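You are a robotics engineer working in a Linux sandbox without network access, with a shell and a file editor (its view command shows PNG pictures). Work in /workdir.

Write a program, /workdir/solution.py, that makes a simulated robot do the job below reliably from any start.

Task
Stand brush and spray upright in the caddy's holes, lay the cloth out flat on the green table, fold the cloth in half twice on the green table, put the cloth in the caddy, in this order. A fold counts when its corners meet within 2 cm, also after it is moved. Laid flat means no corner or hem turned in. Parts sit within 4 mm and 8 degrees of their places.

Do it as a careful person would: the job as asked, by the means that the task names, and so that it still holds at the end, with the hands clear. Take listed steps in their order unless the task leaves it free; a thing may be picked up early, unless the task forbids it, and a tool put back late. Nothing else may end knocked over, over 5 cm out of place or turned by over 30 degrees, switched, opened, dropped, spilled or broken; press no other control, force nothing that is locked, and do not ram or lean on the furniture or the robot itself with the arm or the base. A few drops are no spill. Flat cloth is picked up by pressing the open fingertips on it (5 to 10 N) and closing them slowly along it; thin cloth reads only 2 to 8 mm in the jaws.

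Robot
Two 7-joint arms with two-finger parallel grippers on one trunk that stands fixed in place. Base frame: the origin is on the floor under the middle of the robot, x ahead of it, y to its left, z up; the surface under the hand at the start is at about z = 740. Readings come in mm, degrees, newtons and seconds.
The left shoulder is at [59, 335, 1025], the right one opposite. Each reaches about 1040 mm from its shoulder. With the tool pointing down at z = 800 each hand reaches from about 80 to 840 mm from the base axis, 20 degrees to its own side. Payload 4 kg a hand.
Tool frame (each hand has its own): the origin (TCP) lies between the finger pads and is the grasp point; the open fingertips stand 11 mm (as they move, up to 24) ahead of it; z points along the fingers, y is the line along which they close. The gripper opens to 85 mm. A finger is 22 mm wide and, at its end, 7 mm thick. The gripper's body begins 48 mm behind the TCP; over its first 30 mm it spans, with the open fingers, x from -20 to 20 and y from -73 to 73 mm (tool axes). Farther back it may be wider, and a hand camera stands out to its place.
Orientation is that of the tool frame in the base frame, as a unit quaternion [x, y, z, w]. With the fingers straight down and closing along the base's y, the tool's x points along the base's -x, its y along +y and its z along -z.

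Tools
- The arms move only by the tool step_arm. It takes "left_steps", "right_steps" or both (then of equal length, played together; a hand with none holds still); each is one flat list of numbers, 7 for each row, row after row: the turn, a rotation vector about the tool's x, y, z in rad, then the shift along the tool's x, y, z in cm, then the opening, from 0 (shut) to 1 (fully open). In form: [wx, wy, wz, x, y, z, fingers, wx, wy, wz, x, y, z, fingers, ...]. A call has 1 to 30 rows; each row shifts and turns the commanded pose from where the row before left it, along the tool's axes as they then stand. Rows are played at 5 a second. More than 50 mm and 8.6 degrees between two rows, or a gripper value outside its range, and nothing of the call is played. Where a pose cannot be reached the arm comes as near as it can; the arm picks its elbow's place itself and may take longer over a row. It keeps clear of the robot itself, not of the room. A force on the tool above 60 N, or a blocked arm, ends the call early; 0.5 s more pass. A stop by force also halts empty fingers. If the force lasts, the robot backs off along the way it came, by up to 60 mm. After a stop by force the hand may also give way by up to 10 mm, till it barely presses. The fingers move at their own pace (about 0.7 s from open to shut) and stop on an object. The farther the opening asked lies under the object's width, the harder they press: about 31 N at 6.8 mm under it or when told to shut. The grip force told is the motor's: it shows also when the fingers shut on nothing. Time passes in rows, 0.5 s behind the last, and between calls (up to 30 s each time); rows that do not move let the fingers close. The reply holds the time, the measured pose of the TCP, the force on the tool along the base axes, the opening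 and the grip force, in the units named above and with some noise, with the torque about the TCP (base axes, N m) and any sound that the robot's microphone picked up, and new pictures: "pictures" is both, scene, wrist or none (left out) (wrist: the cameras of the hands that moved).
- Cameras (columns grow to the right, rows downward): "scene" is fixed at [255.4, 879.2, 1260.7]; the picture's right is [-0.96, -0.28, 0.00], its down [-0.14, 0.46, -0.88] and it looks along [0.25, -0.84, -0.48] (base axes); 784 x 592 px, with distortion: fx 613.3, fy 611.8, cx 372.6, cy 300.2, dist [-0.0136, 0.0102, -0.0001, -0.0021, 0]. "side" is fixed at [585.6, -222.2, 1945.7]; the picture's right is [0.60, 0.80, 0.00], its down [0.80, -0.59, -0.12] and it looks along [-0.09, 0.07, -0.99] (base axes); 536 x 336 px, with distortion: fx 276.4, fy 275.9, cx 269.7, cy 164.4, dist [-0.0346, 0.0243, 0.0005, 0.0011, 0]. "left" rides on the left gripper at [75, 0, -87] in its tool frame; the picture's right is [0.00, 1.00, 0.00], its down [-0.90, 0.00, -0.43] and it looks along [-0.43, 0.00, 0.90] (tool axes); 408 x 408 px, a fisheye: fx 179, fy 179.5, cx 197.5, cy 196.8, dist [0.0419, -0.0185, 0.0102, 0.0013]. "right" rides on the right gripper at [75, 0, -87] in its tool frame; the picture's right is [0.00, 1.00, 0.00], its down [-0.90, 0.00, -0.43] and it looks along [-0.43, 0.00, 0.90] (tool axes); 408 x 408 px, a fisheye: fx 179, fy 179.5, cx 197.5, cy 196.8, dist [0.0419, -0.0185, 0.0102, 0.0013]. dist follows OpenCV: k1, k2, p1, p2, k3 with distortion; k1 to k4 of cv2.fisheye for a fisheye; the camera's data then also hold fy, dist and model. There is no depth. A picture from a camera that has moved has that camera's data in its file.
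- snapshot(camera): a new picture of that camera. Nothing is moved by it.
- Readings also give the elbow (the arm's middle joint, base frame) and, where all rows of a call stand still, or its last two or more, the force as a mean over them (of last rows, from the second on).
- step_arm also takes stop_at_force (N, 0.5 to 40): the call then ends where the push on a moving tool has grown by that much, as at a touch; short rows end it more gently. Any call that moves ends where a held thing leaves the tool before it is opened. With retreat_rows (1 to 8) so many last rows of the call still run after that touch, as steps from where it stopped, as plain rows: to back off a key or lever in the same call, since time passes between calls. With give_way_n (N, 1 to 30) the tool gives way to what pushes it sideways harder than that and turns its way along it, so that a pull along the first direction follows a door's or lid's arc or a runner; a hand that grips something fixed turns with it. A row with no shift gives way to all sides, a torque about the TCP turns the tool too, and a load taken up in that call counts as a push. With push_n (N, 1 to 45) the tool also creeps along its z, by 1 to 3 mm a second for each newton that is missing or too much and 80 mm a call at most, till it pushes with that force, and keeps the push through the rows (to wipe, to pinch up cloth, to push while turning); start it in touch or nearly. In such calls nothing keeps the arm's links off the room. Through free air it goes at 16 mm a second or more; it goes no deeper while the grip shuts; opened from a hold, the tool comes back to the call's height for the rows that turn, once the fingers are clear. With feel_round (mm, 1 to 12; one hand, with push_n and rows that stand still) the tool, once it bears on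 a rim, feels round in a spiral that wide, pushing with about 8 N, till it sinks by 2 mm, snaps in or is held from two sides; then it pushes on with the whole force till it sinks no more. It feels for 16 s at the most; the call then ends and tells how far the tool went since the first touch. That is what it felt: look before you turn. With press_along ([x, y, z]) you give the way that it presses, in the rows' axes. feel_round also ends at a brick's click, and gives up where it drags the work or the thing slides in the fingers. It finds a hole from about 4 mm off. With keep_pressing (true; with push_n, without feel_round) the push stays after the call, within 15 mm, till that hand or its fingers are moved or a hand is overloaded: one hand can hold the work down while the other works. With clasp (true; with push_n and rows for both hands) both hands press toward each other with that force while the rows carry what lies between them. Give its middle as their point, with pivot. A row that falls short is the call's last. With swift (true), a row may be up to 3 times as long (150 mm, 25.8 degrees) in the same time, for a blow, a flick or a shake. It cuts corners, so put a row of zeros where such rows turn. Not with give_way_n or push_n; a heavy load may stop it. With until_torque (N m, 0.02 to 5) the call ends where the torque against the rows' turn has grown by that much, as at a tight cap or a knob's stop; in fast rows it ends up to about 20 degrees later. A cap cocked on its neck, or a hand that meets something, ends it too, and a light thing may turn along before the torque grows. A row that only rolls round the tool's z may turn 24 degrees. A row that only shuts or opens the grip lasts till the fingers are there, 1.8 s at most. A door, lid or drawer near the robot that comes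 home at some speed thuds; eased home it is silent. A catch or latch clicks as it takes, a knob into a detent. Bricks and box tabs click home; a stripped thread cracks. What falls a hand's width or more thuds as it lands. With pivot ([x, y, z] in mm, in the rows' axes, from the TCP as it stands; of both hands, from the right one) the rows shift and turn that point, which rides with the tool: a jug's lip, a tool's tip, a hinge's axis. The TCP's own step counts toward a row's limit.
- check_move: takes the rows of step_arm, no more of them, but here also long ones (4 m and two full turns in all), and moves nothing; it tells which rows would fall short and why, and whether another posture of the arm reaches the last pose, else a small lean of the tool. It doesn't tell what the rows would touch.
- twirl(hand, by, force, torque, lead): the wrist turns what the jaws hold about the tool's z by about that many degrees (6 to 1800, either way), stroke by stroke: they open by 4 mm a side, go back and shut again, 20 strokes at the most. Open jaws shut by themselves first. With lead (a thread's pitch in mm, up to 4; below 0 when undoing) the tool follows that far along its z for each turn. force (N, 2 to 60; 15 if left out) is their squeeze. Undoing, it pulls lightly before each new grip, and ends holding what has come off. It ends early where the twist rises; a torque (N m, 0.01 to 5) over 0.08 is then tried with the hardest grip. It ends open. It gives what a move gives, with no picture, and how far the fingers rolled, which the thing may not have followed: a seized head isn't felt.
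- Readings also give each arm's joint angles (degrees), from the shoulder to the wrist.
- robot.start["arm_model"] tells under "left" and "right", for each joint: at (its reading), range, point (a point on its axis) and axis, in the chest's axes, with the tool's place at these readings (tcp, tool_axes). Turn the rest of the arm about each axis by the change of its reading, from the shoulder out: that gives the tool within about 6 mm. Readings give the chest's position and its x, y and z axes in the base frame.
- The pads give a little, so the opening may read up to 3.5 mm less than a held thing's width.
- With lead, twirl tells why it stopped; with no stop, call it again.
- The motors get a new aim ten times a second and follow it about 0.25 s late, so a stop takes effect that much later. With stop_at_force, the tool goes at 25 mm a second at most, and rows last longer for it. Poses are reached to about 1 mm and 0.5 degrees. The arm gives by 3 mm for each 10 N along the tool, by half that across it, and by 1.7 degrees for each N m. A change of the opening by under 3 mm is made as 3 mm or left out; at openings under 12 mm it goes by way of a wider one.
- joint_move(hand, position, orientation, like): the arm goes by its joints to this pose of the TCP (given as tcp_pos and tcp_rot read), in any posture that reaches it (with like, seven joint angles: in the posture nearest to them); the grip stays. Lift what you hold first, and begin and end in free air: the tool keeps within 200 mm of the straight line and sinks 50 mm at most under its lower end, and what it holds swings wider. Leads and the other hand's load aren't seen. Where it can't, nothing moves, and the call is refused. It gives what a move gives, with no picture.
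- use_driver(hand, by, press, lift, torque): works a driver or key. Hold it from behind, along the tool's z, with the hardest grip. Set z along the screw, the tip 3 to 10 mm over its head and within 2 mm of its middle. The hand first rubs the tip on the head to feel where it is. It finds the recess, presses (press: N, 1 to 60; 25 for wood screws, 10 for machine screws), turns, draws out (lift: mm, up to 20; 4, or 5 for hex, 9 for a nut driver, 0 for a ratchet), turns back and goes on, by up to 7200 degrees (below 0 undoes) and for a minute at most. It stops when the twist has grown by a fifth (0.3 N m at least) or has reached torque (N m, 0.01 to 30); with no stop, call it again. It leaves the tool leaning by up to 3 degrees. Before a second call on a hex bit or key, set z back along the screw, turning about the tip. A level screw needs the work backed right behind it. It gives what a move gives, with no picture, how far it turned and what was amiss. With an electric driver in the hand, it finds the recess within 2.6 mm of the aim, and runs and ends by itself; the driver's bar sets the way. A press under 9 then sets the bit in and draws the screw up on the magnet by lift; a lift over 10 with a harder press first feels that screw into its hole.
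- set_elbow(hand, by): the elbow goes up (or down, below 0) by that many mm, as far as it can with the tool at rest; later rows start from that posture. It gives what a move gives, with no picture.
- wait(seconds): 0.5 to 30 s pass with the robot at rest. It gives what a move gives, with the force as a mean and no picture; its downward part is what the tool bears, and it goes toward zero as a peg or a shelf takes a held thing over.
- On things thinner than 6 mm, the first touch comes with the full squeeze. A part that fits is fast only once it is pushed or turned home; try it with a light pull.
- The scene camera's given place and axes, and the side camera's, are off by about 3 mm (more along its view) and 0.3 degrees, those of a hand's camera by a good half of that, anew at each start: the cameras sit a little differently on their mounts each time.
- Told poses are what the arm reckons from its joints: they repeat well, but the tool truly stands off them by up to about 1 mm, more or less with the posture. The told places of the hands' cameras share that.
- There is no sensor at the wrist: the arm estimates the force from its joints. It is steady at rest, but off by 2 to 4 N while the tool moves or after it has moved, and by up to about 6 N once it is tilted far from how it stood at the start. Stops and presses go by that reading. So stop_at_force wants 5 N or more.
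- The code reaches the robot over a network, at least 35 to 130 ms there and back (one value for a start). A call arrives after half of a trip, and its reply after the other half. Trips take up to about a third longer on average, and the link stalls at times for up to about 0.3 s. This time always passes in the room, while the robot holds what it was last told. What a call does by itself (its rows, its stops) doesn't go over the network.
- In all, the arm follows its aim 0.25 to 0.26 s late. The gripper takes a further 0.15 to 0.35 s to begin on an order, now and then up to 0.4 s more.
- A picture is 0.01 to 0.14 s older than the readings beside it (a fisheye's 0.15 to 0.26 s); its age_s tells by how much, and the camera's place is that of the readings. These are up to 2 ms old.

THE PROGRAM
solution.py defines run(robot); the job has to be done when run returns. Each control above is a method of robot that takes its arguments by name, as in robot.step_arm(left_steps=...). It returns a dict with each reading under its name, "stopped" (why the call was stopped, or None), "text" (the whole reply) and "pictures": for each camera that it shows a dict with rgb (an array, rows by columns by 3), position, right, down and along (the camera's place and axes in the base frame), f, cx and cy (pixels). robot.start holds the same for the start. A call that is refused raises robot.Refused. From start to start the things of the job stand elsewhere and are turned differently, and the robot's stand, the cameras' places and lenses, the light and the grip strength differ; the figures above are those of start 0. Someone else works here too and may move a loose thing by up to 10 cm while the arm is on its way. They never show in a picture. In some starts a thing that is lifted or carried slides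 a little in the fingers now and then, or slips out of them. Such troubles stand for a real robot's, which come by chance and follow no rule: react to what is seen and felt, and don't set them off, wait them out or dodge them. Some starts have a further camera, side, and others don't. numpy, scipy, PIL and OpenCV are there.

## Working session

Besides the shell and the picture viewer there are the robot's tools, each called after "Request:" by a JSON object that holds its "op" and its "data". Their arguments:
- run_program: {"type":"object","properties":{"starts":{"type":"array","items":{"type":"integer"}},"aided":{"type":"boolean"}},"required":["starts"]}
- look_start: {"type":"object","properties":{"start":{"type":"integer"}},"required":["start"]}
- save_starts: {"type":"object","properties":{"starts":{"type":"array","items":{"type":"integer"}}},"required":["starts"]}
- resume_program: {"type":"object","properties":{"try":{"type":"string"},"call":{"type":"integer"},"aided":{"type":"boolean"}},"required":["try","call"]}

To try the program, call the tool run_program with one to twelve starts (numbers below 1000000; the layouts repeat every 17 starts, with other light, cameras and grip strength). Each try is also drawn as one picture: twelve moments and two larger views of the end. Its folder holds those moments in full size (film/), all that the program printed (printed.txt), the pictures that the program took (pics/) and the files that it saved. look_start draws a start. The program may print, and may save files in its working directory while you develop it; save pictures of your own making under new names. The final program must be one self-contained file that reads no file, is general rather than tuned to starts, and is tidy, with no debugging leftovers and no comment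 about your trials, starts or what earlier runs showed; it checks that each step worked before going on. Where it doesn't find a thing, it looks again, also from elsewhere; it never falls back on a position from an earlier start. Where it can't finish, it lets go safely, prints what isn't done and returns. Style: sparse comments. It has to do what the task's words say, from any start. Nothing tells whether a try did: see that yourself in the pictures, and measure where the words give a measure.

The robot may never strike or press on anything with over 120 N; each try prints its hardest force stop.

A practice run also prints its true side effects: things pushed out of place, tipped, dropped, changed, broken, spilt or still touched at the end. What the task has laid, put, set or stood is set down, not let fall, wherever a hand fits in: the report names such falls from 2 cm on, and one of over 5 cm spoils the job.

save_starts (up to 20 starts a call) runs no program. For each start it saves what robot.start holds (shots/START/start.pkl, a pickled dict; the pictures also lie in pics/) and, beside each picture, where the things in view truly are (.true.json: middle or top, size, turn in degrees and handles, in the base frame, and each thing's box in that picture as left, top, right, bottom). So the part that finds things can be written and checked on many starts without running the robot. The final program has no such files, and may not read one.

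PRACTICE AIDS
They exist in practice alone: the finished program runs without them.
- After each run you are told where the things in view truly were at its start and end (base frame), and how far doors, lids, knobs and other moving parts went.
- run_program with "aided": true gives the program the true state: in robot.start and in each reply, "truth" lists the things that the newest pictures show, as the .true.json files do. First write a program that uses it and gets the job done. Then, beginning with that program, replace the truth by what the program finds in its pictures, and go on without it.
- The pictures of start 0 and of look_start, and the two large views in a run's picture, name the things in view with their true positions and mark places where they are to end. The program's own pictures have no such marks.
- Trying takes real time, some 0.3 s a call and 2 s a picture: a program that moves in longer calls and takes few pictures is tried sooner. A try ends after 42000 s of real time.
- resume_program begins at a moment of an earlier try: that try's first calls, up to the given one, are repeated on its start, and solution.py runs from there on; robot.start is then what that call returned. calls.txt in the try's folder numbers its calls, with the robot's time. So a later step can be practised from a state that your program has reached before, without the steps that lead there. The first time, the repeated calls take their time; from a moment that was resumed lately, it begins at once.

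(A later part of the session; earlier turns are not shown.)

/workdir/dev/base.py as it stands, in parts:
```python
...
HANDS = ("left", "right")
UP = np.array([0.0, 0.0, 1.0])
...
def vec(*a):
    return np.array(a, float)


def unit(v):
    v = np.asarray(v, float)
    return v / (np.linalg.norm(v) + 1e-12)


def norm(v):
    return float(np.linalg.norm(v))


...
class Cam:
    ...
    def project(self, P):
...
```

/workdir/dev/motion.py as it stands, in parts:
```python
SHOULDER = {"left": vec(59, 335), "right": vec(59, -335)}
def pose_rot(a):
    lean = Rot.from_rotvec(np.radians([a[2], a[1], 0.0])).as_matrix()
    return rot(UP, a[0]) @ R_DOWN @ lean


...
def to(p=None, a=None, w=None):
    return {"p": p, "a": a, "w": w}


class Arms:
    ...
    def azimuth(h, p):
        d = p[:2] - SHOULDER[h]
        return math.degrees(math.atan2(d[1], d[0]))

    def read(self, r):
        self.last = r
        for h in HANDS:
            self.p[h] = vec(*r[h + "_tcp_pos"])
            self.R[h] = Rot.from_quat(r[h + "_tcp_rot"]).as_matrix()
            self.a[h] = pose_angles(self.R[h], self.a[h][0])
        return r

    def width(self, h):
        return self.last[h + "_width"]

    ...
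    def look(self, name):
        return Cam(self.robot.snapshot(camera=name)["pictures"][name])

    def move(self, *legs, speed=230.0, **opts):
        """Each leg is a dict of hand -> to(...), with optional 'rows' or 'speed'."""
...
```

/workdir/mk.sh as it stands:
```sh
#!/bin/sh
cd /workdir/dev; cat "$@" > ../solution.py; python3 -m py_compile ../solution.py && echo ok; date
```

View /tmp/m0.png

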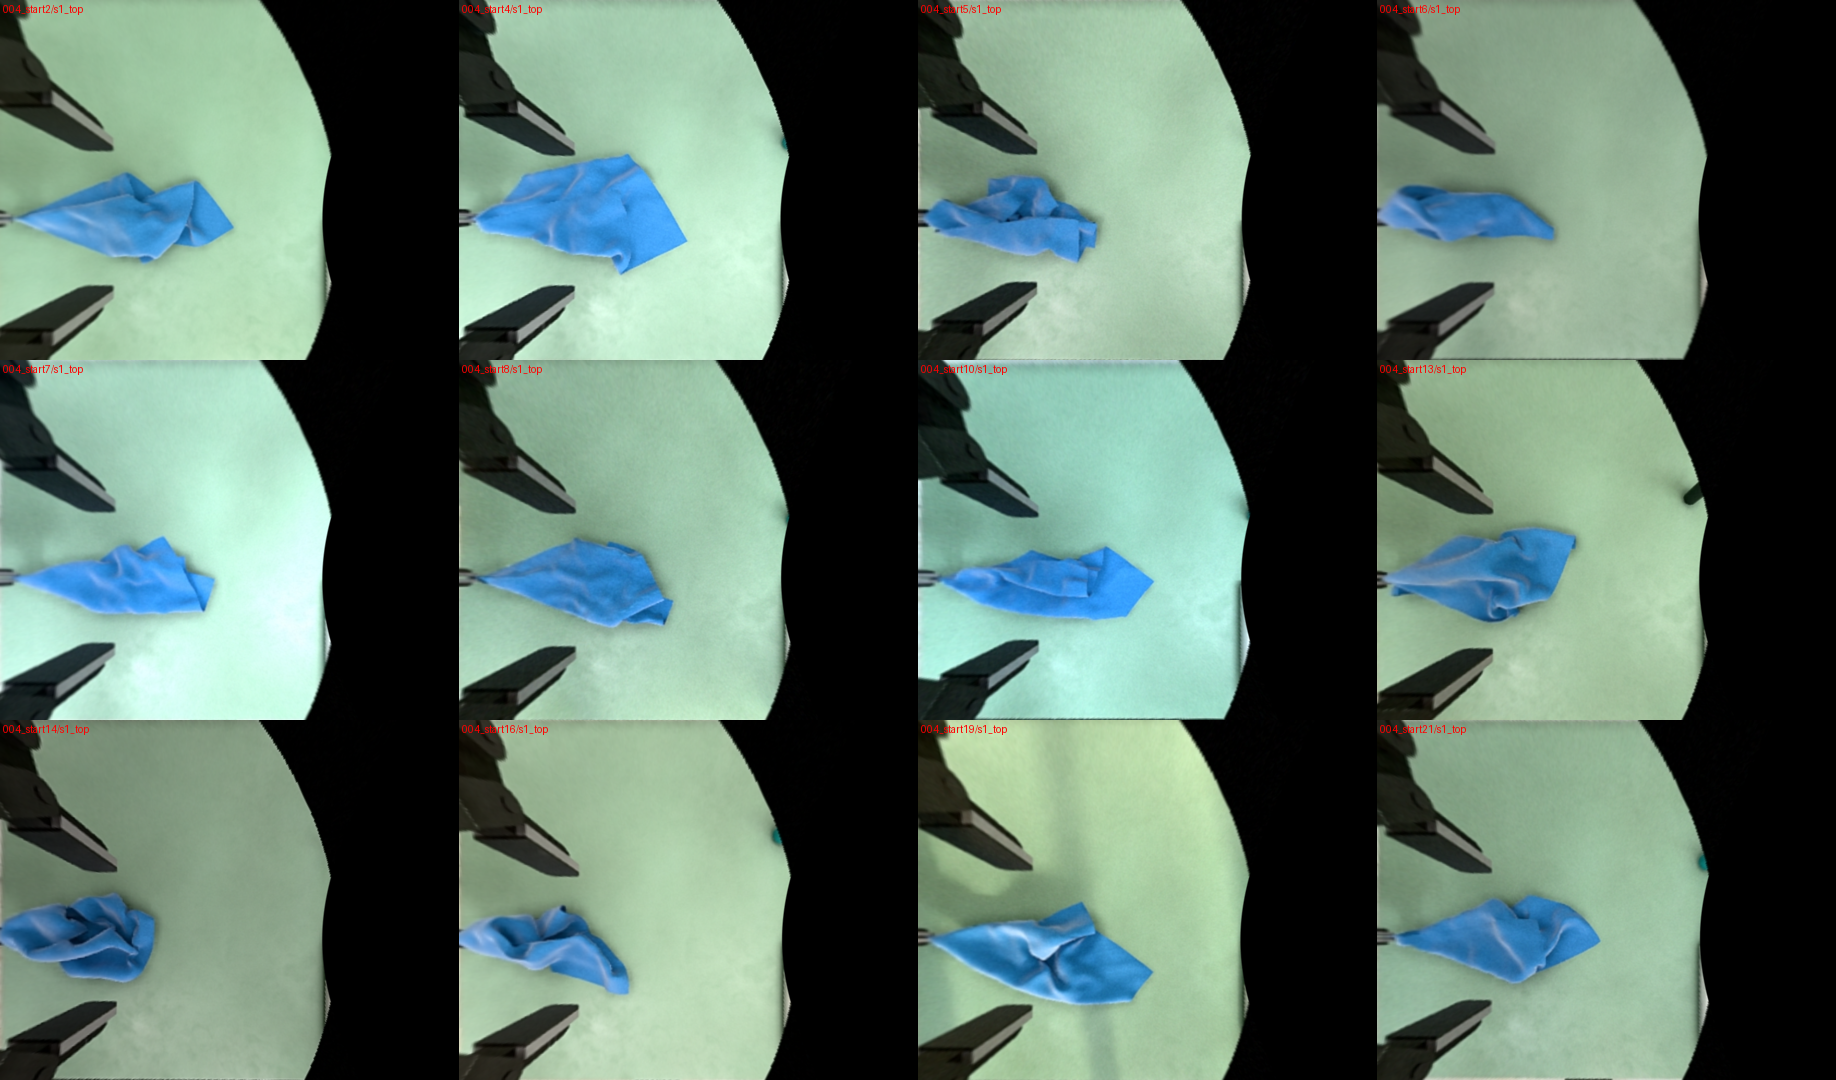

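View /tmp/m1.png

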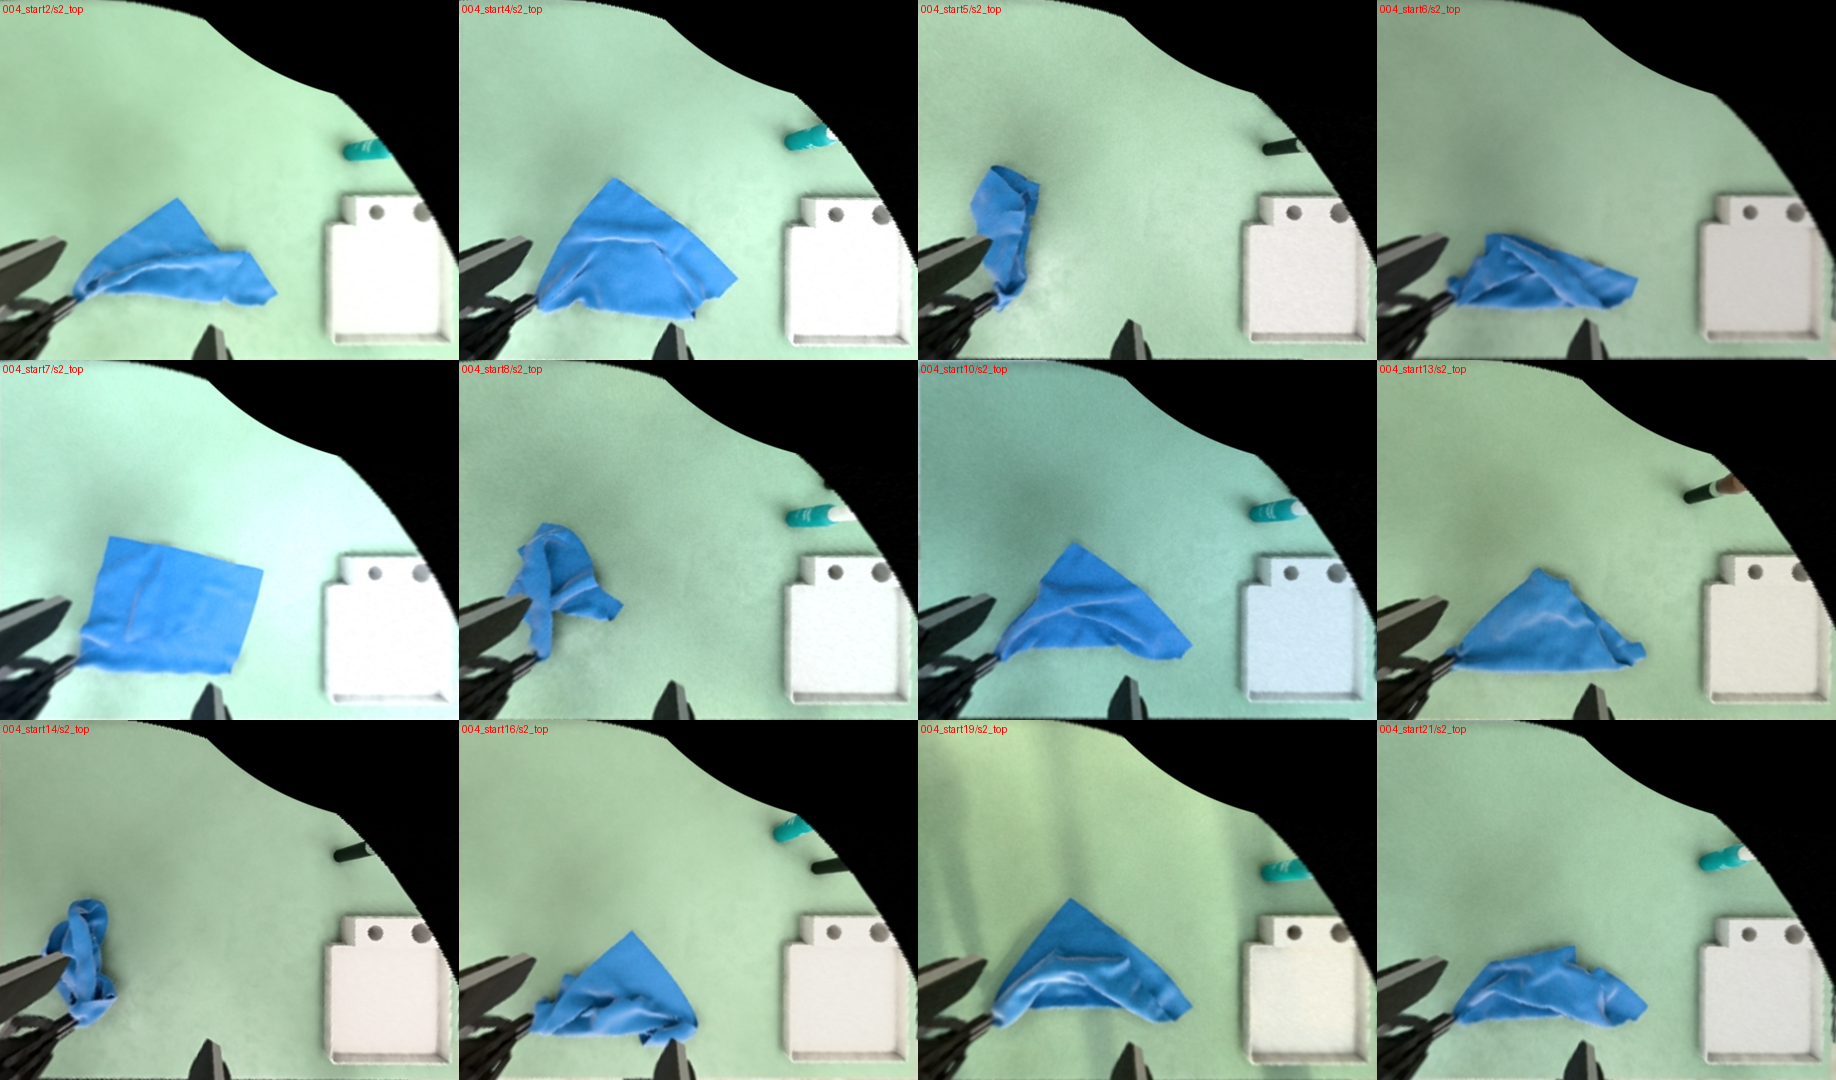

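View /tmp/m2.png

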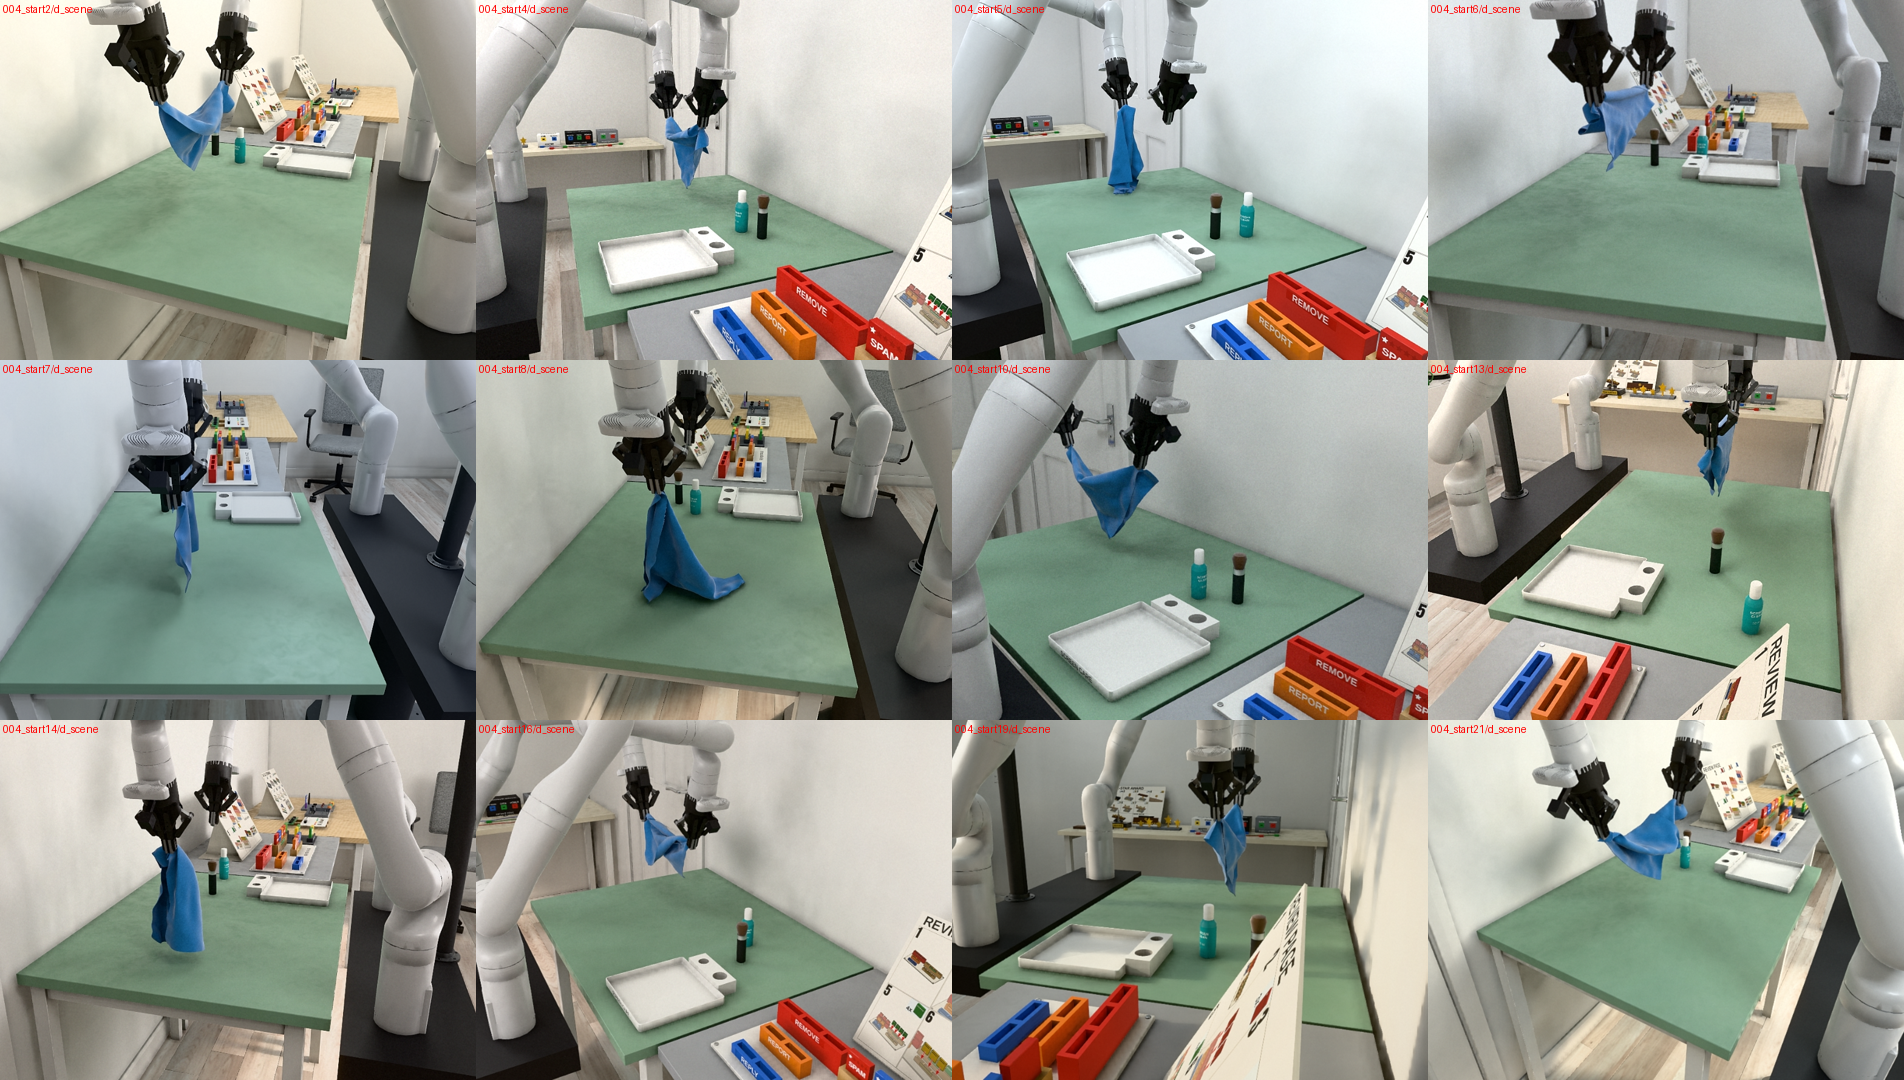

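```bash
cd /workdir; cat > dev/geom.py <<'E'


TIP = 24.0


def P(xy, z):
    return vec(xy[0], xy[1], z)


def heading(d):
    return math.degrees(math.atan2(d[1], d[0]))


def toward(deg):
    return vec(math.cos(math.radians(deg)), math.sin(math.radians(deg)))


def wrap(deg):
    return (deg + 180) % 360 - 180


def perp(d):
    return vec(-d[1], d[0])


def other(h):
    return "right" if h == "left" else "left"


def leaned(yaw, lean):
    """Angles of a tool whose fingers point along the horizontal vector lean, by its length in degrees."""
    t = pose_rot((yaw, 0, 0)).T @ P(lean, 0)
    return vec(yaw, t[0], -t[1])


def in_reach(h, tip, a, slack=0.0):
    z = pose_rot(a)[:, 2]
    d = tip - (310 + TIP) * z - P(SHOULDER[h], 1025)
    L = norm(d)
    if not 265 < L < 715 - slack:
        return False
    rise = math.asin(d[2] / L) - math.acos((L * L + 314 ** 2 - 421 ** 2) / (2 * L * 314))
    return P(unit(d[:2]) * math.cos(rise), math.sin(rise)) @ z > math.cos(math.radians(110))


def tip_to(h, tip, yaw, w=None, lean=(0, 0)):
    """Fingertips to a point; the tool leans outward as far as the reach asks for."""
    out = unit(tip[:2] - SHOULDER[h])
    for deg in range(0, 64, 3):
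        a = leaned(yaw, vec(*lean) + out * deg)
        if in_reach(h, tip, a):
            break
    else:
        a = leaned(yaw, vec(*lean))
    return to(tip - TIP * pose_rot(a)[:, 2], a, w)


def yaw_margin(h, xy, yaw):
    return 180 - abs(yaw - Arms.azimuth(h, xy) - 180)


def pick_yaw(h, xy, yaw, step=180, then=None, now=None):
    """Of the equivalent yaws, one that keeps the wrist off its ends, also after a later (place, turn)."""
    def worth(y):
        m = yaw_margin(h, xy, y)
        if then is not None:
            m = min(m, yaw_margin(h, then[0], y + then[1]))
        return min(m, 30) - (0 if now is None else abs(y - now) / 20) + m / 100
    return max((yaw % step + step * k for k in range(-360 // step, 720 // step)), key=worth)
E
cat > dev/shape.py <<'E'


def plan_view(cam, box, z, res=1.0):
    X, Y = np.meshgrid(np.arange(box[0], box[1], res), np.arange(box[2], box[3], res), indexing="ij")
    uv = cam.project(np.stack([X, Y, np.full_like(X, z)], -1)).astype(np.float32)
    return cv2.remap(cam.rgb, uv[..., 0], uv[..., 1], cv2.INTER_LINEAR).astype(np.float32)


def blueness(f):
    s = f.sum(-1) + 30
    return np.minimum((f[..., 2] - f[..., 1]) / s, (f[..., 2] - f[..., 0]) / s - 0.04)


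def disc(r):
    return cv2.getStructuringElement(cv2.MORPH_ELLIPSE, (2 * r + 1, 2 * r + 1))


def fit_line(q):
    m = q.mean(0)
    d = np.linalg.eigh(np.cov((q - m).T))[1][:, 1]
    return m, d * (1 if d @ (q[-1] - q[0]) >= 0 else -1)


def cross_lines(a, b):
    return a[0] + a[1] * np.linalg.solve(np.array([a[1], -b[1]]).T, b[0] - a[0])[0]


class Corner:
    def __init__(self, c, seen, i):
        n = len(c)
        self.i, self.sides, self.runs, lines = i, [], [], []
        for sg in (1, -1):
            q = c[(i + sg * np.arange(5, min(310, n // 2))) % n]
            k = 12
            while k + 4 <= len(q):
                m, d = fit_line(q[:k + 4])
                if np.abs((q[:k + 4] - m) @ perp(d)).max() > 1.3 + k / 60:
                    break
                k += 4
            lines.append(fit_line(q[:min(k, 45)]))
            self.sides.append(lines[-1][1])
            self.runs.append(k + 5)
        self.angle = math.degrees(math.acos(np.clip(self.sides[0] @ self.sides[1], -1, 1)))
        self.tip, self.blunt = c[i], 8.0
        if 25 < self.angle < 150:
            x = cross_lines(*lines)
            self.blunt = float(np.linalg.norm(c[(i + np.arange(-8, 9)) % n] - x, axis=1).min())
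            if self.blunt < 7:
                self.tip = x
        self.inward = unit(perp(self.sides[0]) - perp(self.sides[1]) + self.sides[0] + self.sides[1])
        self.seen = bool(seen[(i + np.arange(-25, 26)) % n].all())
        self.worth = (math.exp(-((self.angle - 89) / 16) ** 2) * min(1, min(self.runs) / 55) ** 1.5
                      * (0.7 + 0.3 * min(1, max(self.runs) / 80)) / (1 + (self.blunt / 5.5) ** 4) * self.seen)


class Shape:
    """The cloth's outline on the table's plane, with its corners."""

    def __init__(self, cam, box, z):
        self.origin = vec(box[0], box[2])
        self.image = cv2.GaussianBlur(plan_view(cam, box, z), (0, 0), 1.0)
        blue = blueness(self.image) > 0.048
        mask = cv2.morphologyEx(blue.astype(np.uint8), cv2.MORPH_CLOSE, disc(1))
        found = cv2.findContours(mask, cv2.RETR_EXTERNAL, cv2.CHAIN_APPROX_NONE)[0]
        best = max(found, key=cv2.contourArea, default=None)
        self.area = 0.0 if best is None else cv2.contourArea(best)
        self.corners, self.whole = [], False
        if self.area < 600:
            self.area = 0.0
            return
        self.mask = cv2.drawContours(np.zeros_like(mask), [best], -1, 1, -1)
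        c = best[:, 0, ::-1].astype(float)
        if np.sum(c[:, 0] * np.roll(c[:, 1], -1) - c[:, 1] * np.roll(c[:, 0], -1)) < 0:
            c = c[::-1]
        c = sum(np.roll(c, k, 0) for k in (-1, 0, 1)) / 3
        c = np.r_[c, c[:1]]
        s = np.r_[0, np.cumsum(np.linalg.norm(np.diff(c, axis=0), axis=1))]
        c = np.stack([np.interp(np.arange(0, s[-1]), s, c[:, k]) for k in (0, 1)], -1)
        light = self.image.sum(-1)
        hidden = (light < 0.3 * np.median(light[light > 90])) & (cv2.dilate(self.mask, disc(2)) == 0)
        hidden[[0, -1]] = hidden[:, [0, -1]] = True
        hidden = cv2.dilate(hidden.astype(np.uint8), disc(9))
        seen = hidden[tuple(np.round(c).astype(int).T)] == 0
        self.whole = bool(seen.all())
        self.c = c = c + self.origin
        self.centre = np.argwhere(self.mask).mean(0) + self.origin
        a, b = np.roll(c, -12, 0) - c, np.roll(c, 12, 0) - c
        inner = np.degrees(np.arctan2(a[:, 0] * b[:, 1] - a[:, 1] * b[:, 0], (a * b).sum(1))) % 360
        least = np.min([np.roll(inner, k) for k in range(-9, 10)], 0)
        self.corners = [Corner(c, seen, i) for i in np.flatnonzero((inner == least) & (inner < 145))]

    def covers(self, pts):
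        k = np.round(np.asarray(pts) - self.origin).astype(int).reshape(-1, 2)
        inside = ((k >= 0) & (k < self.mask.shape)).all(1)
        return np.where(inside, self.mask[tuple(np.clip(k, 0, np.array(self.mask.shape) - 1).T)], 0)

    def footing(self, xy, yaw, width):
        """The smaller share of a fingertip that would stand on cloth."""
        d = toward(yaw)
        along = np.arange(-10, 11, 2.0)[:, None] * d
        return min(self.covers(xy + along + perp(d) * s * (width / 2 + 3.5)).mean() for s in (1, -1))

    def quad(self):
        """The four outermost corners, counterclockwise, and how far the outline strays from their sides."""
        box = cv2.boxPoints(cv2.minAreaRect(self.c.astype(np.float32))).astype(float)
        box = box[np.argsort([heading(p - self.centre) for p in box])]
        pts = []
        for k in range(4):
            out = unit(unit(box[k] - box[k - 1]) + unit(box[k] - box[(k + 1) % 4]))
            p = self.c[np.argmax(self.c @ out)]
            near = [q.tip for q in self.corners if norm(q.tip - p) < 8]
            pts.append(near[0] if near else p)
        pts = np.array(pts)
        poly = pts.astype(np.float32)
        stray = max(abs(cv2.pointPolygonTest(poly, (float(x), float(y)), True)) for x, y in self.c[::3])
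        return pts, stray
E
cat > dev/dbg.py <<'E'


import time as _time, pickle as _pickle, os as _os
_LOG = open("log.txt", "a")
_N = [0]
_T0 = _time.time()
try:
    K = int(_os.getcwd().split("start")[-1].split("_")[0])
except ValueError:
    K = 0
np.set_printoptions(precision=1, suppress=True, linewidth=200)


def log(*a):
    print(*[("%.2f" % x if isinstance(x, float) else x) for x in a], file=_LOG, flush=True)


def T(r, name):
    for t in (r.get("truth") or []):
        if t["name"] == name and ("centre" in t or name != "caddy"):
            return t


class Spy:
    def __init__(self, robot):
        self._r, self.start, self.Refused = robot, robot.start, robot.Refused
        self.n, self.cloth, self.t, self.truth = 0, T(robot.start, "cloth"), 0, robot.start.get("truth")

    def __getattr__(self, name):
        f = getattr(self._r, name)

        def call(**k):
            r = f(**k)
            self.n += 1
            self.t = r.get("time", self.t)
            if name == "snapshot":
                self.cloth = T(r, "cloth") or self.cloth
                self.truth = r.get("truth")
            elif name != "check_move":
                extra = [l for l in r["text"].split("\n") if not l.startswith(("left_", "right_", "chest", "time")) and "joints allow" not in l]
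                hs = [h for h in HANDS if h + "_steps" in k or k.get("hand") == h]
                log(f"  #{self.n} t={self.t}", {a: b for a, b in k.items() if not a.endswith("steps")} or "",
                    *[f"| {h[0]} {r[h+'_tcp_pos']} F{r[h+'_force']} w{r[h+'_width']} g{r[h+'_grasp_force']} j{[round(j) for j in r[h+'_joint angles']]}" for h in hs], *[e[:150] for e in extra])
            return r
        return call


def note(job, tag, s=None, marks=()):
    rb = job.robot
    t = rb.cloth
    _N[0] += 1
    log(f"== {_N[0]:02d} {tag} call={rb.n} t={rb.t} real={_time.time()-_T0:.0f}", "" if not t else f"true {[[round(x) for x in c] for c in t['own_corners']]} top {t['top_z']} open {t['lies_open']}")
    if s is not None:
        im = np.ascontiguousarray(s.image.astype(np.uint8)[..., ::-1])
        px = lambda p: tuple(int(round(x)) for x in (np.array(p[:2]) - s.origin)[::-1])
        if s.area:
            for q in s.corners:
                cv2.circle(im, px(q.tip), 4, (0, 0, 255) if q.worth > 0.5 else (0, 200, 255) if q.worth > 0.15 else (128, 128, 128), 1)
            log("     area %.3f whole %s" % (s.area / 9e4, s.whole), *[f"[{q.tip} a{q.angle:.0f} r{q.runs} b{q.blunt:.1f} w{q.worth:.2f}]" for q in s.corners if q.worth > 0.1])
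        for c in (t["own_corners"] if t else []):
            cv2.drawMarker(im, px(c), (255, 255, 255), cv2.MARKER_CROSS, 7)
        for g, y in marks:
            d = toward(y)
            for sg in (1, -1):
                cv2.line(im, px(g + perp(d) * sg * 17 - d * 11), px(g + perp(d) * sg * 17 + d * 11), (255, 0, 255), 3)
        cv2.imwrite(f"{_N[0]:02d}_{tag}.png", im[::-1, ::-1])
E
cat > dev/cloth.py <<'E'


SIDE = 300.0
PINCH = 28.0


class Trouble(Exception):
    pass


class ClothWork:
    def tip(self, h):
        return self.p[h] + TIP * self.R[h][:, 2]

    def park(self, h):
        s = 1 if h == "left" else -1
        at = vec(self.near + 170, self.mid + s * 330, self.z + 290)
        return to(at, vec(pick_yaw(h, at, 180 + s * 60, now=self.a[h][0]), 0, 0))

    def shape(self, h):
        return Shape(self.look(h), self.box, self.z + 1.5)

    def view(self, h, xy, height=380, yaw=None, also=None):
        """Look straight down on a place with one hand's camera."""
        yaw = pick_yaw(h, xy, (230 if h == "left" else 130) if yaw is None else yaw, now=self.a[h][0])
        at = P(xy + toward(yaw) * (75 + 0.07 * height), self.z + height - 87 - TIP)
        legs = [{h: tip_to(h, at, yaw, 85), **(also or {})}]
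        if self.p[h][2] < self.z + 120:
            legs.insert(0, {h: to(P(self.p[h], self.z + 130))})
        self.move(*legs)
        return self.shape(h)

    def hover(self, grips, width=PINCH, height=70):
        legs = [{h: tip_to(h, P(g, self.z + height), yaw, width) for h, (g, yaw) in grips.items()}]
        low = [h for h in grips if self.tip(h)[2] < self.z + height - 10]
        if low:
            legs.insert(0, {h: to(P(self.p[h], self.z + height + TIP)) for h in low})
        self.move(*legs)

    def pinch(self, grips, width=PINCH, layers=1):
        self.move({h: to(P(g, self.z + TIP + 2 + 2 * layers), (yaw, 0, 0), width) for h, (g, yaw) in grips.items()}, speed=150)
        steps = [width, width] + list(np.linspace(width, 5 + 2 * layers, max(3, round(width / 9)) + 1)[1:])
        self.move(*[{h: to(w=w) for h in grips} for w in steps], push_n=7)
        self.move({h: to(self.p[h] + UP * 2.5) for h in grips}, {h: to(w=0) for h in grips})
        return all(self.holds(h) for h in grips)

    def holds(self, h):
        return self.w[h] == 0 and self.width(h) > 0.5

    def let_go(self, hands):
        self.move({h: to(w=PINCH) for h in hands}, {"rows": 1},
                  {h: to(self.p[h] + UP * 60) for h in hands}, speed=150)

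    def corner_grip(self, s, q):
        yaw = heading(q.inward)
        for depth in range(16, 60, 2):
            g = q.tip + q.inward * depth
            if s.footing(g, yaw, PINCH) > 0.7:
                break
        return g, yaw

    def lay_strip(self, h):
        """Let the cloth hang from one hand, then draw it out along the table."""
        s = 1 if h == "left" else -1
        a, b = vec(self.near + 75, self.mid - s * 30), vec(self.near + 470, self.mid + s * 170)
        b = SHOULDER[h] + unit(b - SHOULDER[h]) * min(norm(b - SHOULDER[h]), 695)
        yaw = pick_yaw(h, a, heading(a - b), then=(b, 0), now=self.a[h][0])
        here = self.tip(h)[:2]
        safe = np.clip(here, (self.near + 110, self.mid - 60), (self.near + 330, self.left - 120))
        self.move({h: tip_to(h, P((here + safe) / 2, self.z + 180), self.a[h][0]), other(h): self.park(other(h))},
                  {h: tip_to(h, P(safe, self.z + 440), (self.a[h][0] + yaw) / 2)},
                  {h: tip_to(h, P(a, self.z + 435), yaw), "speed": 170})
        if not self.holds(h):
            return None
        self.move({h: tip_to(h, P(a + (b - a) * 0.25, self.z + 370), yaw)},
                  {h: tip_to(h, P(a + (b - a) * 0.85, self.z + 70), yaw)},
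                  {h: tip_to(h, P(b, self.z + 12), yaw)}, speed=210)
        return a + (b - a) * 0.35 if self.holds(h) else None

    def both(self, centre, angle, span, z, turn):
        """Leg that holds the two grips level, the left one toward angle."""
        d = toward(angle) * span / 2
        return {h: tip_to(h, P(centre + s * d, z), turn[h]) for h, s in (("left", 1), ("right", -1))}

    def hang(self, centre, span, drop, bodies):
        """Lift both grips and bring them side by side; bodies gives the way the cloth should leave each."""
        l, r = self.tip("left"), self.tip("right")
        c0, ang0, span0 = (l + r)[:2] / 2, heading(l - r), norm(l - r)
        yaw0 = {h: self.a[h][0] for h in HANDS}
        yaw1 = {h: yaw0[h] + bodies[h] for h in HANDS}
        legs = []
        for t, lift in ((0.05, 0.25), (0.35, 0.7), (0.7, 0.95), (1, 1)):
            legs.append(self.both(c0 + (centre - c0) * t, ang0 + wrap(90 - ang0) * t, span0 + (span - span0) * t,
                                  self.z + (drop + 25) * lift, {h: yaw0[h] + (yaw1[h] - yaw0[h]) * t for h in HANDS}))
        self.move(*legs)
        return yaw1

    def stretch(self, centre, span, most, z, yaws):
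        self.move(self.both(centre, 90, most, z, yaws), stop_at_force=5, speed=25)
        got = norm(self.tip("left") - self.tip("right"))
        log("   stretch from %.0f to %.0f of %.0f" % (span, got, most))
        return got

    def lay_out(self, bodies, span, most, drop, way=1, end=400):
        """Hang the cloth from both hands, pull it taut and lay it down by drawing it along the table."""
        x0, x1 = (self.near + 35, self.near + end) if way > 0 else (self.near + 430, self.near + 70)
        a, b = vec(x0, self.mid), vec(x1, self.mid)
        yaws = self.hang(a, span, drop, bodies)
        if not all(self.holds(h) for h in HANDS):
            return None
        span = self.stretch(a, span, most, self.z + drop + 25, yaws) - 4
        self.move(self.both(a + (b - a) * 0.17, 90, span, self.z + drop - 15, yaws),
                  self.both(a + (b - a) * 0.85, 90, span, self.z + 45, yaws),
                  self.both(b, 90, span, self.z + 5, yaws), speed=200)
        return span

    def turns(self, body, wanted, line):
        """Turn of each hand that takes the cloth's way out of it from body to wanted."""
        swing = wrap(90 - line)
        return {h: swing + wrap(wanted[h] - body[h] - swing) for h in HANDS}

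    def second_grip(self, h, g, body, wanted):
        f = other(h)
        here = self.tip(h)[:2]
        line = heading(here - g) if h == "left" else heading(g - here)
        turn = self.turns({h: self.body[h], f: body}, wanted, line)
        later = vec(self.near + 35, self.mid + (150 if f == "left" else -150))
        yaw = pick_yaw(f, g, body, then=(later, turn[f]))
        self.hover({f: (g, yaw)})
        self.body[f] = body
        return turn if self.pinch({f: (g, yaw)}) else None

    def is_flat(self, s):
        if not s.area or not s.whole:
            return False
        pts, stray = s.quad()
        sides = np.linalg.norm(pts - np.roll(pts, 1, 0), axis=1)
        log("   flat? area %.3f stray %.1f" % (s.area / SIDE ** 2, stray), sides)
        return s.area > 0.95 * SIDE ** 2 and stray < 9 and sides.min() > SIDE - 13

    def free_edge(self, s):
        """Two sound corners with a whole hem between them, as (left, right)."""
        best = None
        for p in s.corners:
            for q in s.corners:
                d = q.tip - p.tip
                if min(p.worth, q.worth) < 0.5 or not SIDE - 28 < norm(d) < SIDE + 10:
                    continue
                if p.sides[0] @ unit(d) < 0.95 or q.sides[1] @ unit(d) > -0.95:
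                    continue
                worth = p.worth * q.worth + 0.5 * abs(unit(d)[1])
                if best is None or worth > best[0]:
                    best = (worth, *((q, p) if d[1] > 0 else (p, q)))
        return best and best[1:]

    def relay(self, s, pair):
        grips = dict(zip(HANDS, (self.corner_grip(s, q) for q in pair)))
        note(self, "relay", s, grips.values())
        line = heading(grips["left"][0] - grips["right"][0])
        way = 1 if perp(toward(line)) @ (pair[0].inward + pair[1].inward) > 0 else -1
        wanted = {"left": 270 - 45 * way, "right": 90 + 45 * way}
        turn = self.turns({h: grips[h][1] for h in HANDS}, wanted, line)
        for h, sg in (("left", 1), ("right", -1)):
            g, body = grips[h]
            grips[h] = (g, pick_yaw(h, g, body, then=(vec(self.near + 50, self.mid + sg * 135), turn[h])))
        self.hover(grips)
        if self.pinch(grips):
            self.lay_out(turn, SIDE - 55, SIDE - 15, SIDE - 15, way)
        self.put_down()

    def put_down(self):
        """Lower whatever is held to the table and let it go."""
        hands = [h for h in HANDS if self.w[h] == 0]
        high = [h for h in hands if self.holds(h) and self.tip(h)[2] > self.z + 30]
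        if high:
            self.move({h: tip_to(h, vec(max(self.tip(h)[0], self.near + 200), self.tip(h)[1], self.z + 25), self.a[h][0]) for h in high})
        if hands:
            self.let_go(hands)

    def survey(self, at=None):
        at = vec(self.near + 250, self.mid) if at is None else at
        h = "left" if at[1] > -40 else "right"
        s = self.view(h, at, also={other(h): self.park(other(h))})
        if s.area and not s.whole:
            s = self.view(h, s.centre, 430)
        return s

    def best_corner(self, s, hands, away_from=None):
        best = None
        for q in s.corners:
            g, body = self.corner_grip(s, q)
            for h in hands:
                if not (self.on_table(g) and in_reach(h, P(g, self.z), (0, 0, 0))):
                    continue
                if away_from is not None and norm(g - away_from) < 170:
                    continue
                worth = (q.worth + 0.1 * q.seen + norm(q.tip - s.centre) / 500 - norm(g - SHOULDER[h]) / 3000
                         - 0.5 * sum(norm(g - m) < 25 for m in self.missed))
                if best is None or worth > best[0]:
                    best = (worth, h, g, body)
        return best and best[1:]

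    def on_table(self, g, margin=22):
        return self.near + margin < g[0] < self.far - margin and self.right + margin < g[1] < self.left - margin

    def take(self, h, g, body):
        yaw = pick_yaw(h, g, body, now=self.a[h][0])
        self.hover({h: (g, yaw)})
        if self.pinch({h: (g, yaw)}):
            return True
        self.missed.append(g)
        self.let_go([h])
        return False

    def neighbour(self, s, h):
        """A sound corner one hem away from the corner that hand h holds."""
        here, best = self.tip(h)[:2], None
        for q in s.corners:
            d = here - q.tip
            along = max(e @ unit(d) for e in q.sides)
            if q.worth > 0.35 and SIDE - 65 < norm(d) < SIDE + 2 and along > 0.9 and (best is None or q.worth > best.worth):
                best = q
        return best

    def hem_grip(self, s, h):
        """A place on the hem some way beside the far end of the drawn-out cloth."""
        here = self.tip(h)[:2]
        dist = np.linalg.norm(s.c - here, axis=1)
        end, n, best = int(np.argmax(dist)), len(s.c), None
        for k in range(-85, 86, 5):
            m, d = fit_line(s.c[(end + k + np.arange(-20, 21)) % n])
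            bent = np.abs((s.c[(end + k + np.arange(-20, 21)) % n] - m) @ perp(d)).max()
            g, body = m + perp(d) * 12, heading(perp(d))
            far = norm(g - here)
            worth = min(abs(k), 65) - 8 * max(0, bent - 1.5) - 150 * (1 - s.footing(g, body, PINCH)) - 2 * max(0, SIDE + 25 - far)
            if self.on_table(g) and (best is None or worth > best[0]):
                best = (worth, g, body, k)
        return best and best[1:]

    def from_one_corner(self, h):
        """With a corner in hand h, work toward two neighbouring corners and lay the cloth out by them."""
        for _ in range(3):
            f = other(h)
            at = self.lay_strip(h)
            if at is None:
                return
            here = self.tip(h)[:2]
            self.body = {h: heading(at - here)}
            s = self.view(f, at, 290, heading(here - at))
            if not s.area:
                return
            length = np.linalg.norm(s.c - here, axis=1).max()
            log("   strip length %.0f" % length)
            if length > 345:
                q = self.neighbour(s, h)
                if q is None or q.worth < 0.7:
                    found = self.hem_grip(s, h)
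                    if not found:
                        return
                    g, body, k = found
                    note(self, "strip", s, [(g, body)])
                    span = norm(g - here)
                    turn = self.second_grip(h, g, heading(here - g) if False else body, {h: 270 if h == "left" else 90, f: (270 if f == "left" else 90) + wrap(body - heading(here - g))})
                    if turn is None or self.lay_out(turn, span - 15, span + 45, 255, end=370) is None:
                        return
                    self.body = {h: 250 if h == "left" else 110}
                    self.let_go([f])
                    s = self.view(f, vec(self.near + 230, self.mid), 320)
                    if not s.area:
                        return
                    q = self.neighbour(s, h)
                if q is not None:
                    g, body = self.corner_grip(s, q)
                    note(self, "neighbour", s, [(g, body)])
                    turn = self.second_grip(h, g, body, {"left": 225, "right": 135})
                    if turn is not None:
                        self.lay_out(turn, SIDE - 55, SIDE - 15, SIDE - 15)
                    return
            found = self.best_corner(s, [f], self.tip(h)[:2])
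            if not found:
                return
            note(self, "swap", s, [found[1:]])
            if not self.take(*found):
                return
            self.let_go([h])
            h = f

    def flatten(self, at, rounds=5):
        self.missed, relays = [], 0
        for _ in range(rounds):
            s = self.survey(at)
            at = None
            if not s.area:
                raise Trouble("the cloth is not to be seen")
            if self.is_flat(s):
                note(self, "flat", s)
                return s
            pair = self.free_edge(s) if relays < 2 else None
            if pair:
                relays += 1
                self.relay(s, pair)
                continue
            relays = 0
            found = self.best_corner(s, HANDS)
            if not found:
                raise Trouble("no part of the cloth can be reached")
            note(self, "first", s, [found[1:]])
            if self.take(*found):
                self.from_one_corner(found[0])
            self.put_down()
        s = self.survey()
        note(self, "last", s)
        if self.is_flat(s):
            return s
        raise Trouble("the cloth does not lie flat")
E
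cat > dev/t4.py <<'E'


class Job(Arms, ClothWork):
    def __init__(self, robot):
        super().__init__(robot)
        tb = T(robot.start, "green table")["top"]
        self.z = 740.0
        self.near, self.far, self.right, self.left = tb[0] - 345, tb[0] + 345, tb[1] - 440, tb[1] + 440
        self.box = (self.near - 40, self.far, self.right, self.left + 40)
        self.mid = max(0, tb[1] - 183 + 215)

    def fold1(self, s, variant, tilt):
        pts, _ = s.quad()
        far = sorted(pts, key=lambda p: p[0])
        src = dict(zip(HANDS, sorted(far[2:], key=lambda p: -p[1])))
        dst = dict(zip(HANDS, sorted(far[:2], key=lambda p: -p[1])))
        u = unit(sum(dst[h] - src[h] for h in HANDS))
        grips, ends = {}, {}
        for h in HANDS:
            v = unit(src[other(h)] - src[h])
            if variant == 0:
                a, c, back, body = 16, 16, 16, heading(u + v)
            elif variant == 1:
                a, c, back, body = 21, 14, 33, heading(v)
            else:
                a, c, back, body = 12, 22, 20, heading(u)
            g = src[h] + u * a + v * c
            ends[h] = dst[h] - u * back + v * c
            grips[h] = (g, pick_yaw(h, g, body, then=(ends[h], 0)))
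        note(self, "fold1", s, grips.values())
        self.hover(grips)
        if not self.pinch(grips):
            log("pinch failed")
        legs = []
        for t, z, k in ((0.08, 45, 0), (0.35, 115, 0.2), (0.6, 115, 0.6), (0.9, 45, 1), (1, 5 + tilt / 6, 1)):
            legs.append({h: tip_to(h, P(grips[h][0] + (ends[h] - grips[h][0]) * t, self.z + z), grips[h][1], lean=-u * tilt * k) for h in HANDS})
        self.move(*legs, speed=140)
        self.robot.snapshot(camera="scene"); self.robot.snapshot(camera="left")
        note(self, "held")
        self.move({h: to(w=20) for h in HANDS}, {"rows": 1}, {h: to(self.p[h] - self.R[h][:, 2] * 40 + UP * 20) for h in HANDS}, speed=100)
        s = self.survey(sum(dst.values()) / 2 - u * 75)
        note(self, "folded1", s)
        c = np.array(self.robot.cloth["own_corners"])[:, :2]
        log("FOLD1 variant", variant, "tilt", tilt, *[f"{h} {[np.round([(p - dst[h]) @ u, (p - dst[h]) @ unit(dst[other(h)] - dst[h])]).tolist() for p in c if norm(p - dst[h]) < 100]}" for h in HANDS])
        return s


def run(robot):
    robot = Spy(robot)
    job = Job(robot)
    try:
        s = job.flatten(vec(*robot.cloth["centre"][:2]), 3)
        job.fold1(s, K % 3, (K // 3 % 2) * 45)
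    except Trouble as e:
        log("TROUBLE", e)
    log("end real", _time.time() - _T0)
E
./mk.sh base.py motion.py geom.py shape.py cloth.py dbg.py t4.py
cat > dev/offline.py <<'E'
import json,glob,sys,os,pickle
for f in ('base','motion','geom','shape'): exec(open(f'/workdir/dev/{f}.py').read())
np.set_printoptions(precision=1, suppress=True, linewidth=200)
def loadcam(png):
    d=json.load(open(png[:-4]+'.json')); d['rgb']=cv2.imread(png)[...,::-1]; return Cam(d)
def truth(s):
    T={}
    for f in glob.glob(f'/workdir/shots/{s}/pics/*.true.json'):
        for t in json.load(open(f))['things']:
            if 'centre' in t or t['name']!='caddy': T[t['name']]=t
    return T
E
cat > /tmp/o1.py <<'E'
exec(open('/workdir/dev/offline.py').read())
import time
for s in range(0,17,2):
    T=truth(s); tb=T['green table']['top']
    t0=time.time()
    S=Shape(loadcam(f'/workdir/shots/{s}/pics/000_left.png'),(tb[0]-385,tb[0]+345,tb[1]-440,tb[1]+480),741.5)
    oc=np.array(T['cloth']['own_corners'])[:,:2]
    print(s,round(time.time()-t0,2),S.whole,*[f"[a{q.angle:.0f} r{q.runs} b{q.blunt:.1f} w{q.worth:.2f} d{np.linalg.norm(oc-q.tip,axis=1).min():.0f} in{q.inward@unit(S.centre-q.tip):.1f}]" for q in S.corners if q.worth>.1])
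E
python3 /tmp/o1.py
```

```text
ok
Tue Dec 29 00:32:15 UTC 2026
0 0.16 True [a103 r[65, 29] b1.7 w0.17 d71 in0.7] [a79 r[33, 53] b4.1 w0.22 d4 in1.0] [a78 r[57, 41] b4.1 w0.28 d63 in1.0] [a97 r[53, 33] b2.6 w0.30 d4 in1.0]
2 0.1 True [a102 r[37, 33] b4.6 w0.14 d51 in0.9] [a83 r[37, 61] b2.6 w0.42 d4 in0.9] [a99 r[41, 21] b2.4 w0.13 d37 in1.0] [a85 r[69, 29] b1.4 w0.34 d69 in0.8] [a79 r[33, 69] b2.6 w0.29 d1 in0.9]
4 0.1 True [a97 r[65, 29] b2.4 w0.28 d69 in0.8] [a87 r[37, 65] b2.8 w0.48 d5 in1.0]
6 0.1 True [a102 r[49, 97] b4.1 w0.32 d64 in1.0] [a97 r[29, 29] b3.5 w0.21 d58 in1.0] [a88 r[105, 45] b3.7 w0.62 d3 in1.0] [a80 r[33, 45] b3.6 w0.25 d3 in0.9]
8 0.1 False [a92 r[65, 29] b2.8 w0.33 d55 in0.8] [a88 r[33, 65] b3.0 w0.40 d3 in0.9] [a75 r[33, 77] b5.5 w0.11 d3 in0.8]
10 0.1 True [a89 r[25, 49] b2.3 w0.26 d2 in0.7] [a86 r[41, 69] b2.4 w0.57 d3 in0.9] [a79 r[45, 21] b2.6 w0.14 d50 in0.9]
12 0.1 True [a77 r[37, 45] b4.3 w0.21 d3 in1.0]
14 0.1 True [a97 r[17, 33] b1.6 w0.11 d3 in0.9] [a87 r[41, 73] b4.3 w0.45 d18 in1.0] [a97 r[69, 149] b2.6 w0.72 d132 in0.9] [a90 r[49, 73] b5.2 w0.45 d88 in0.9]
16 0.1 True [a87 r[17, 73] b1.5 w0.16 d0 in0.6] [a90 r[73, 41] b4.3 w0.46 d75 in1.0]
```

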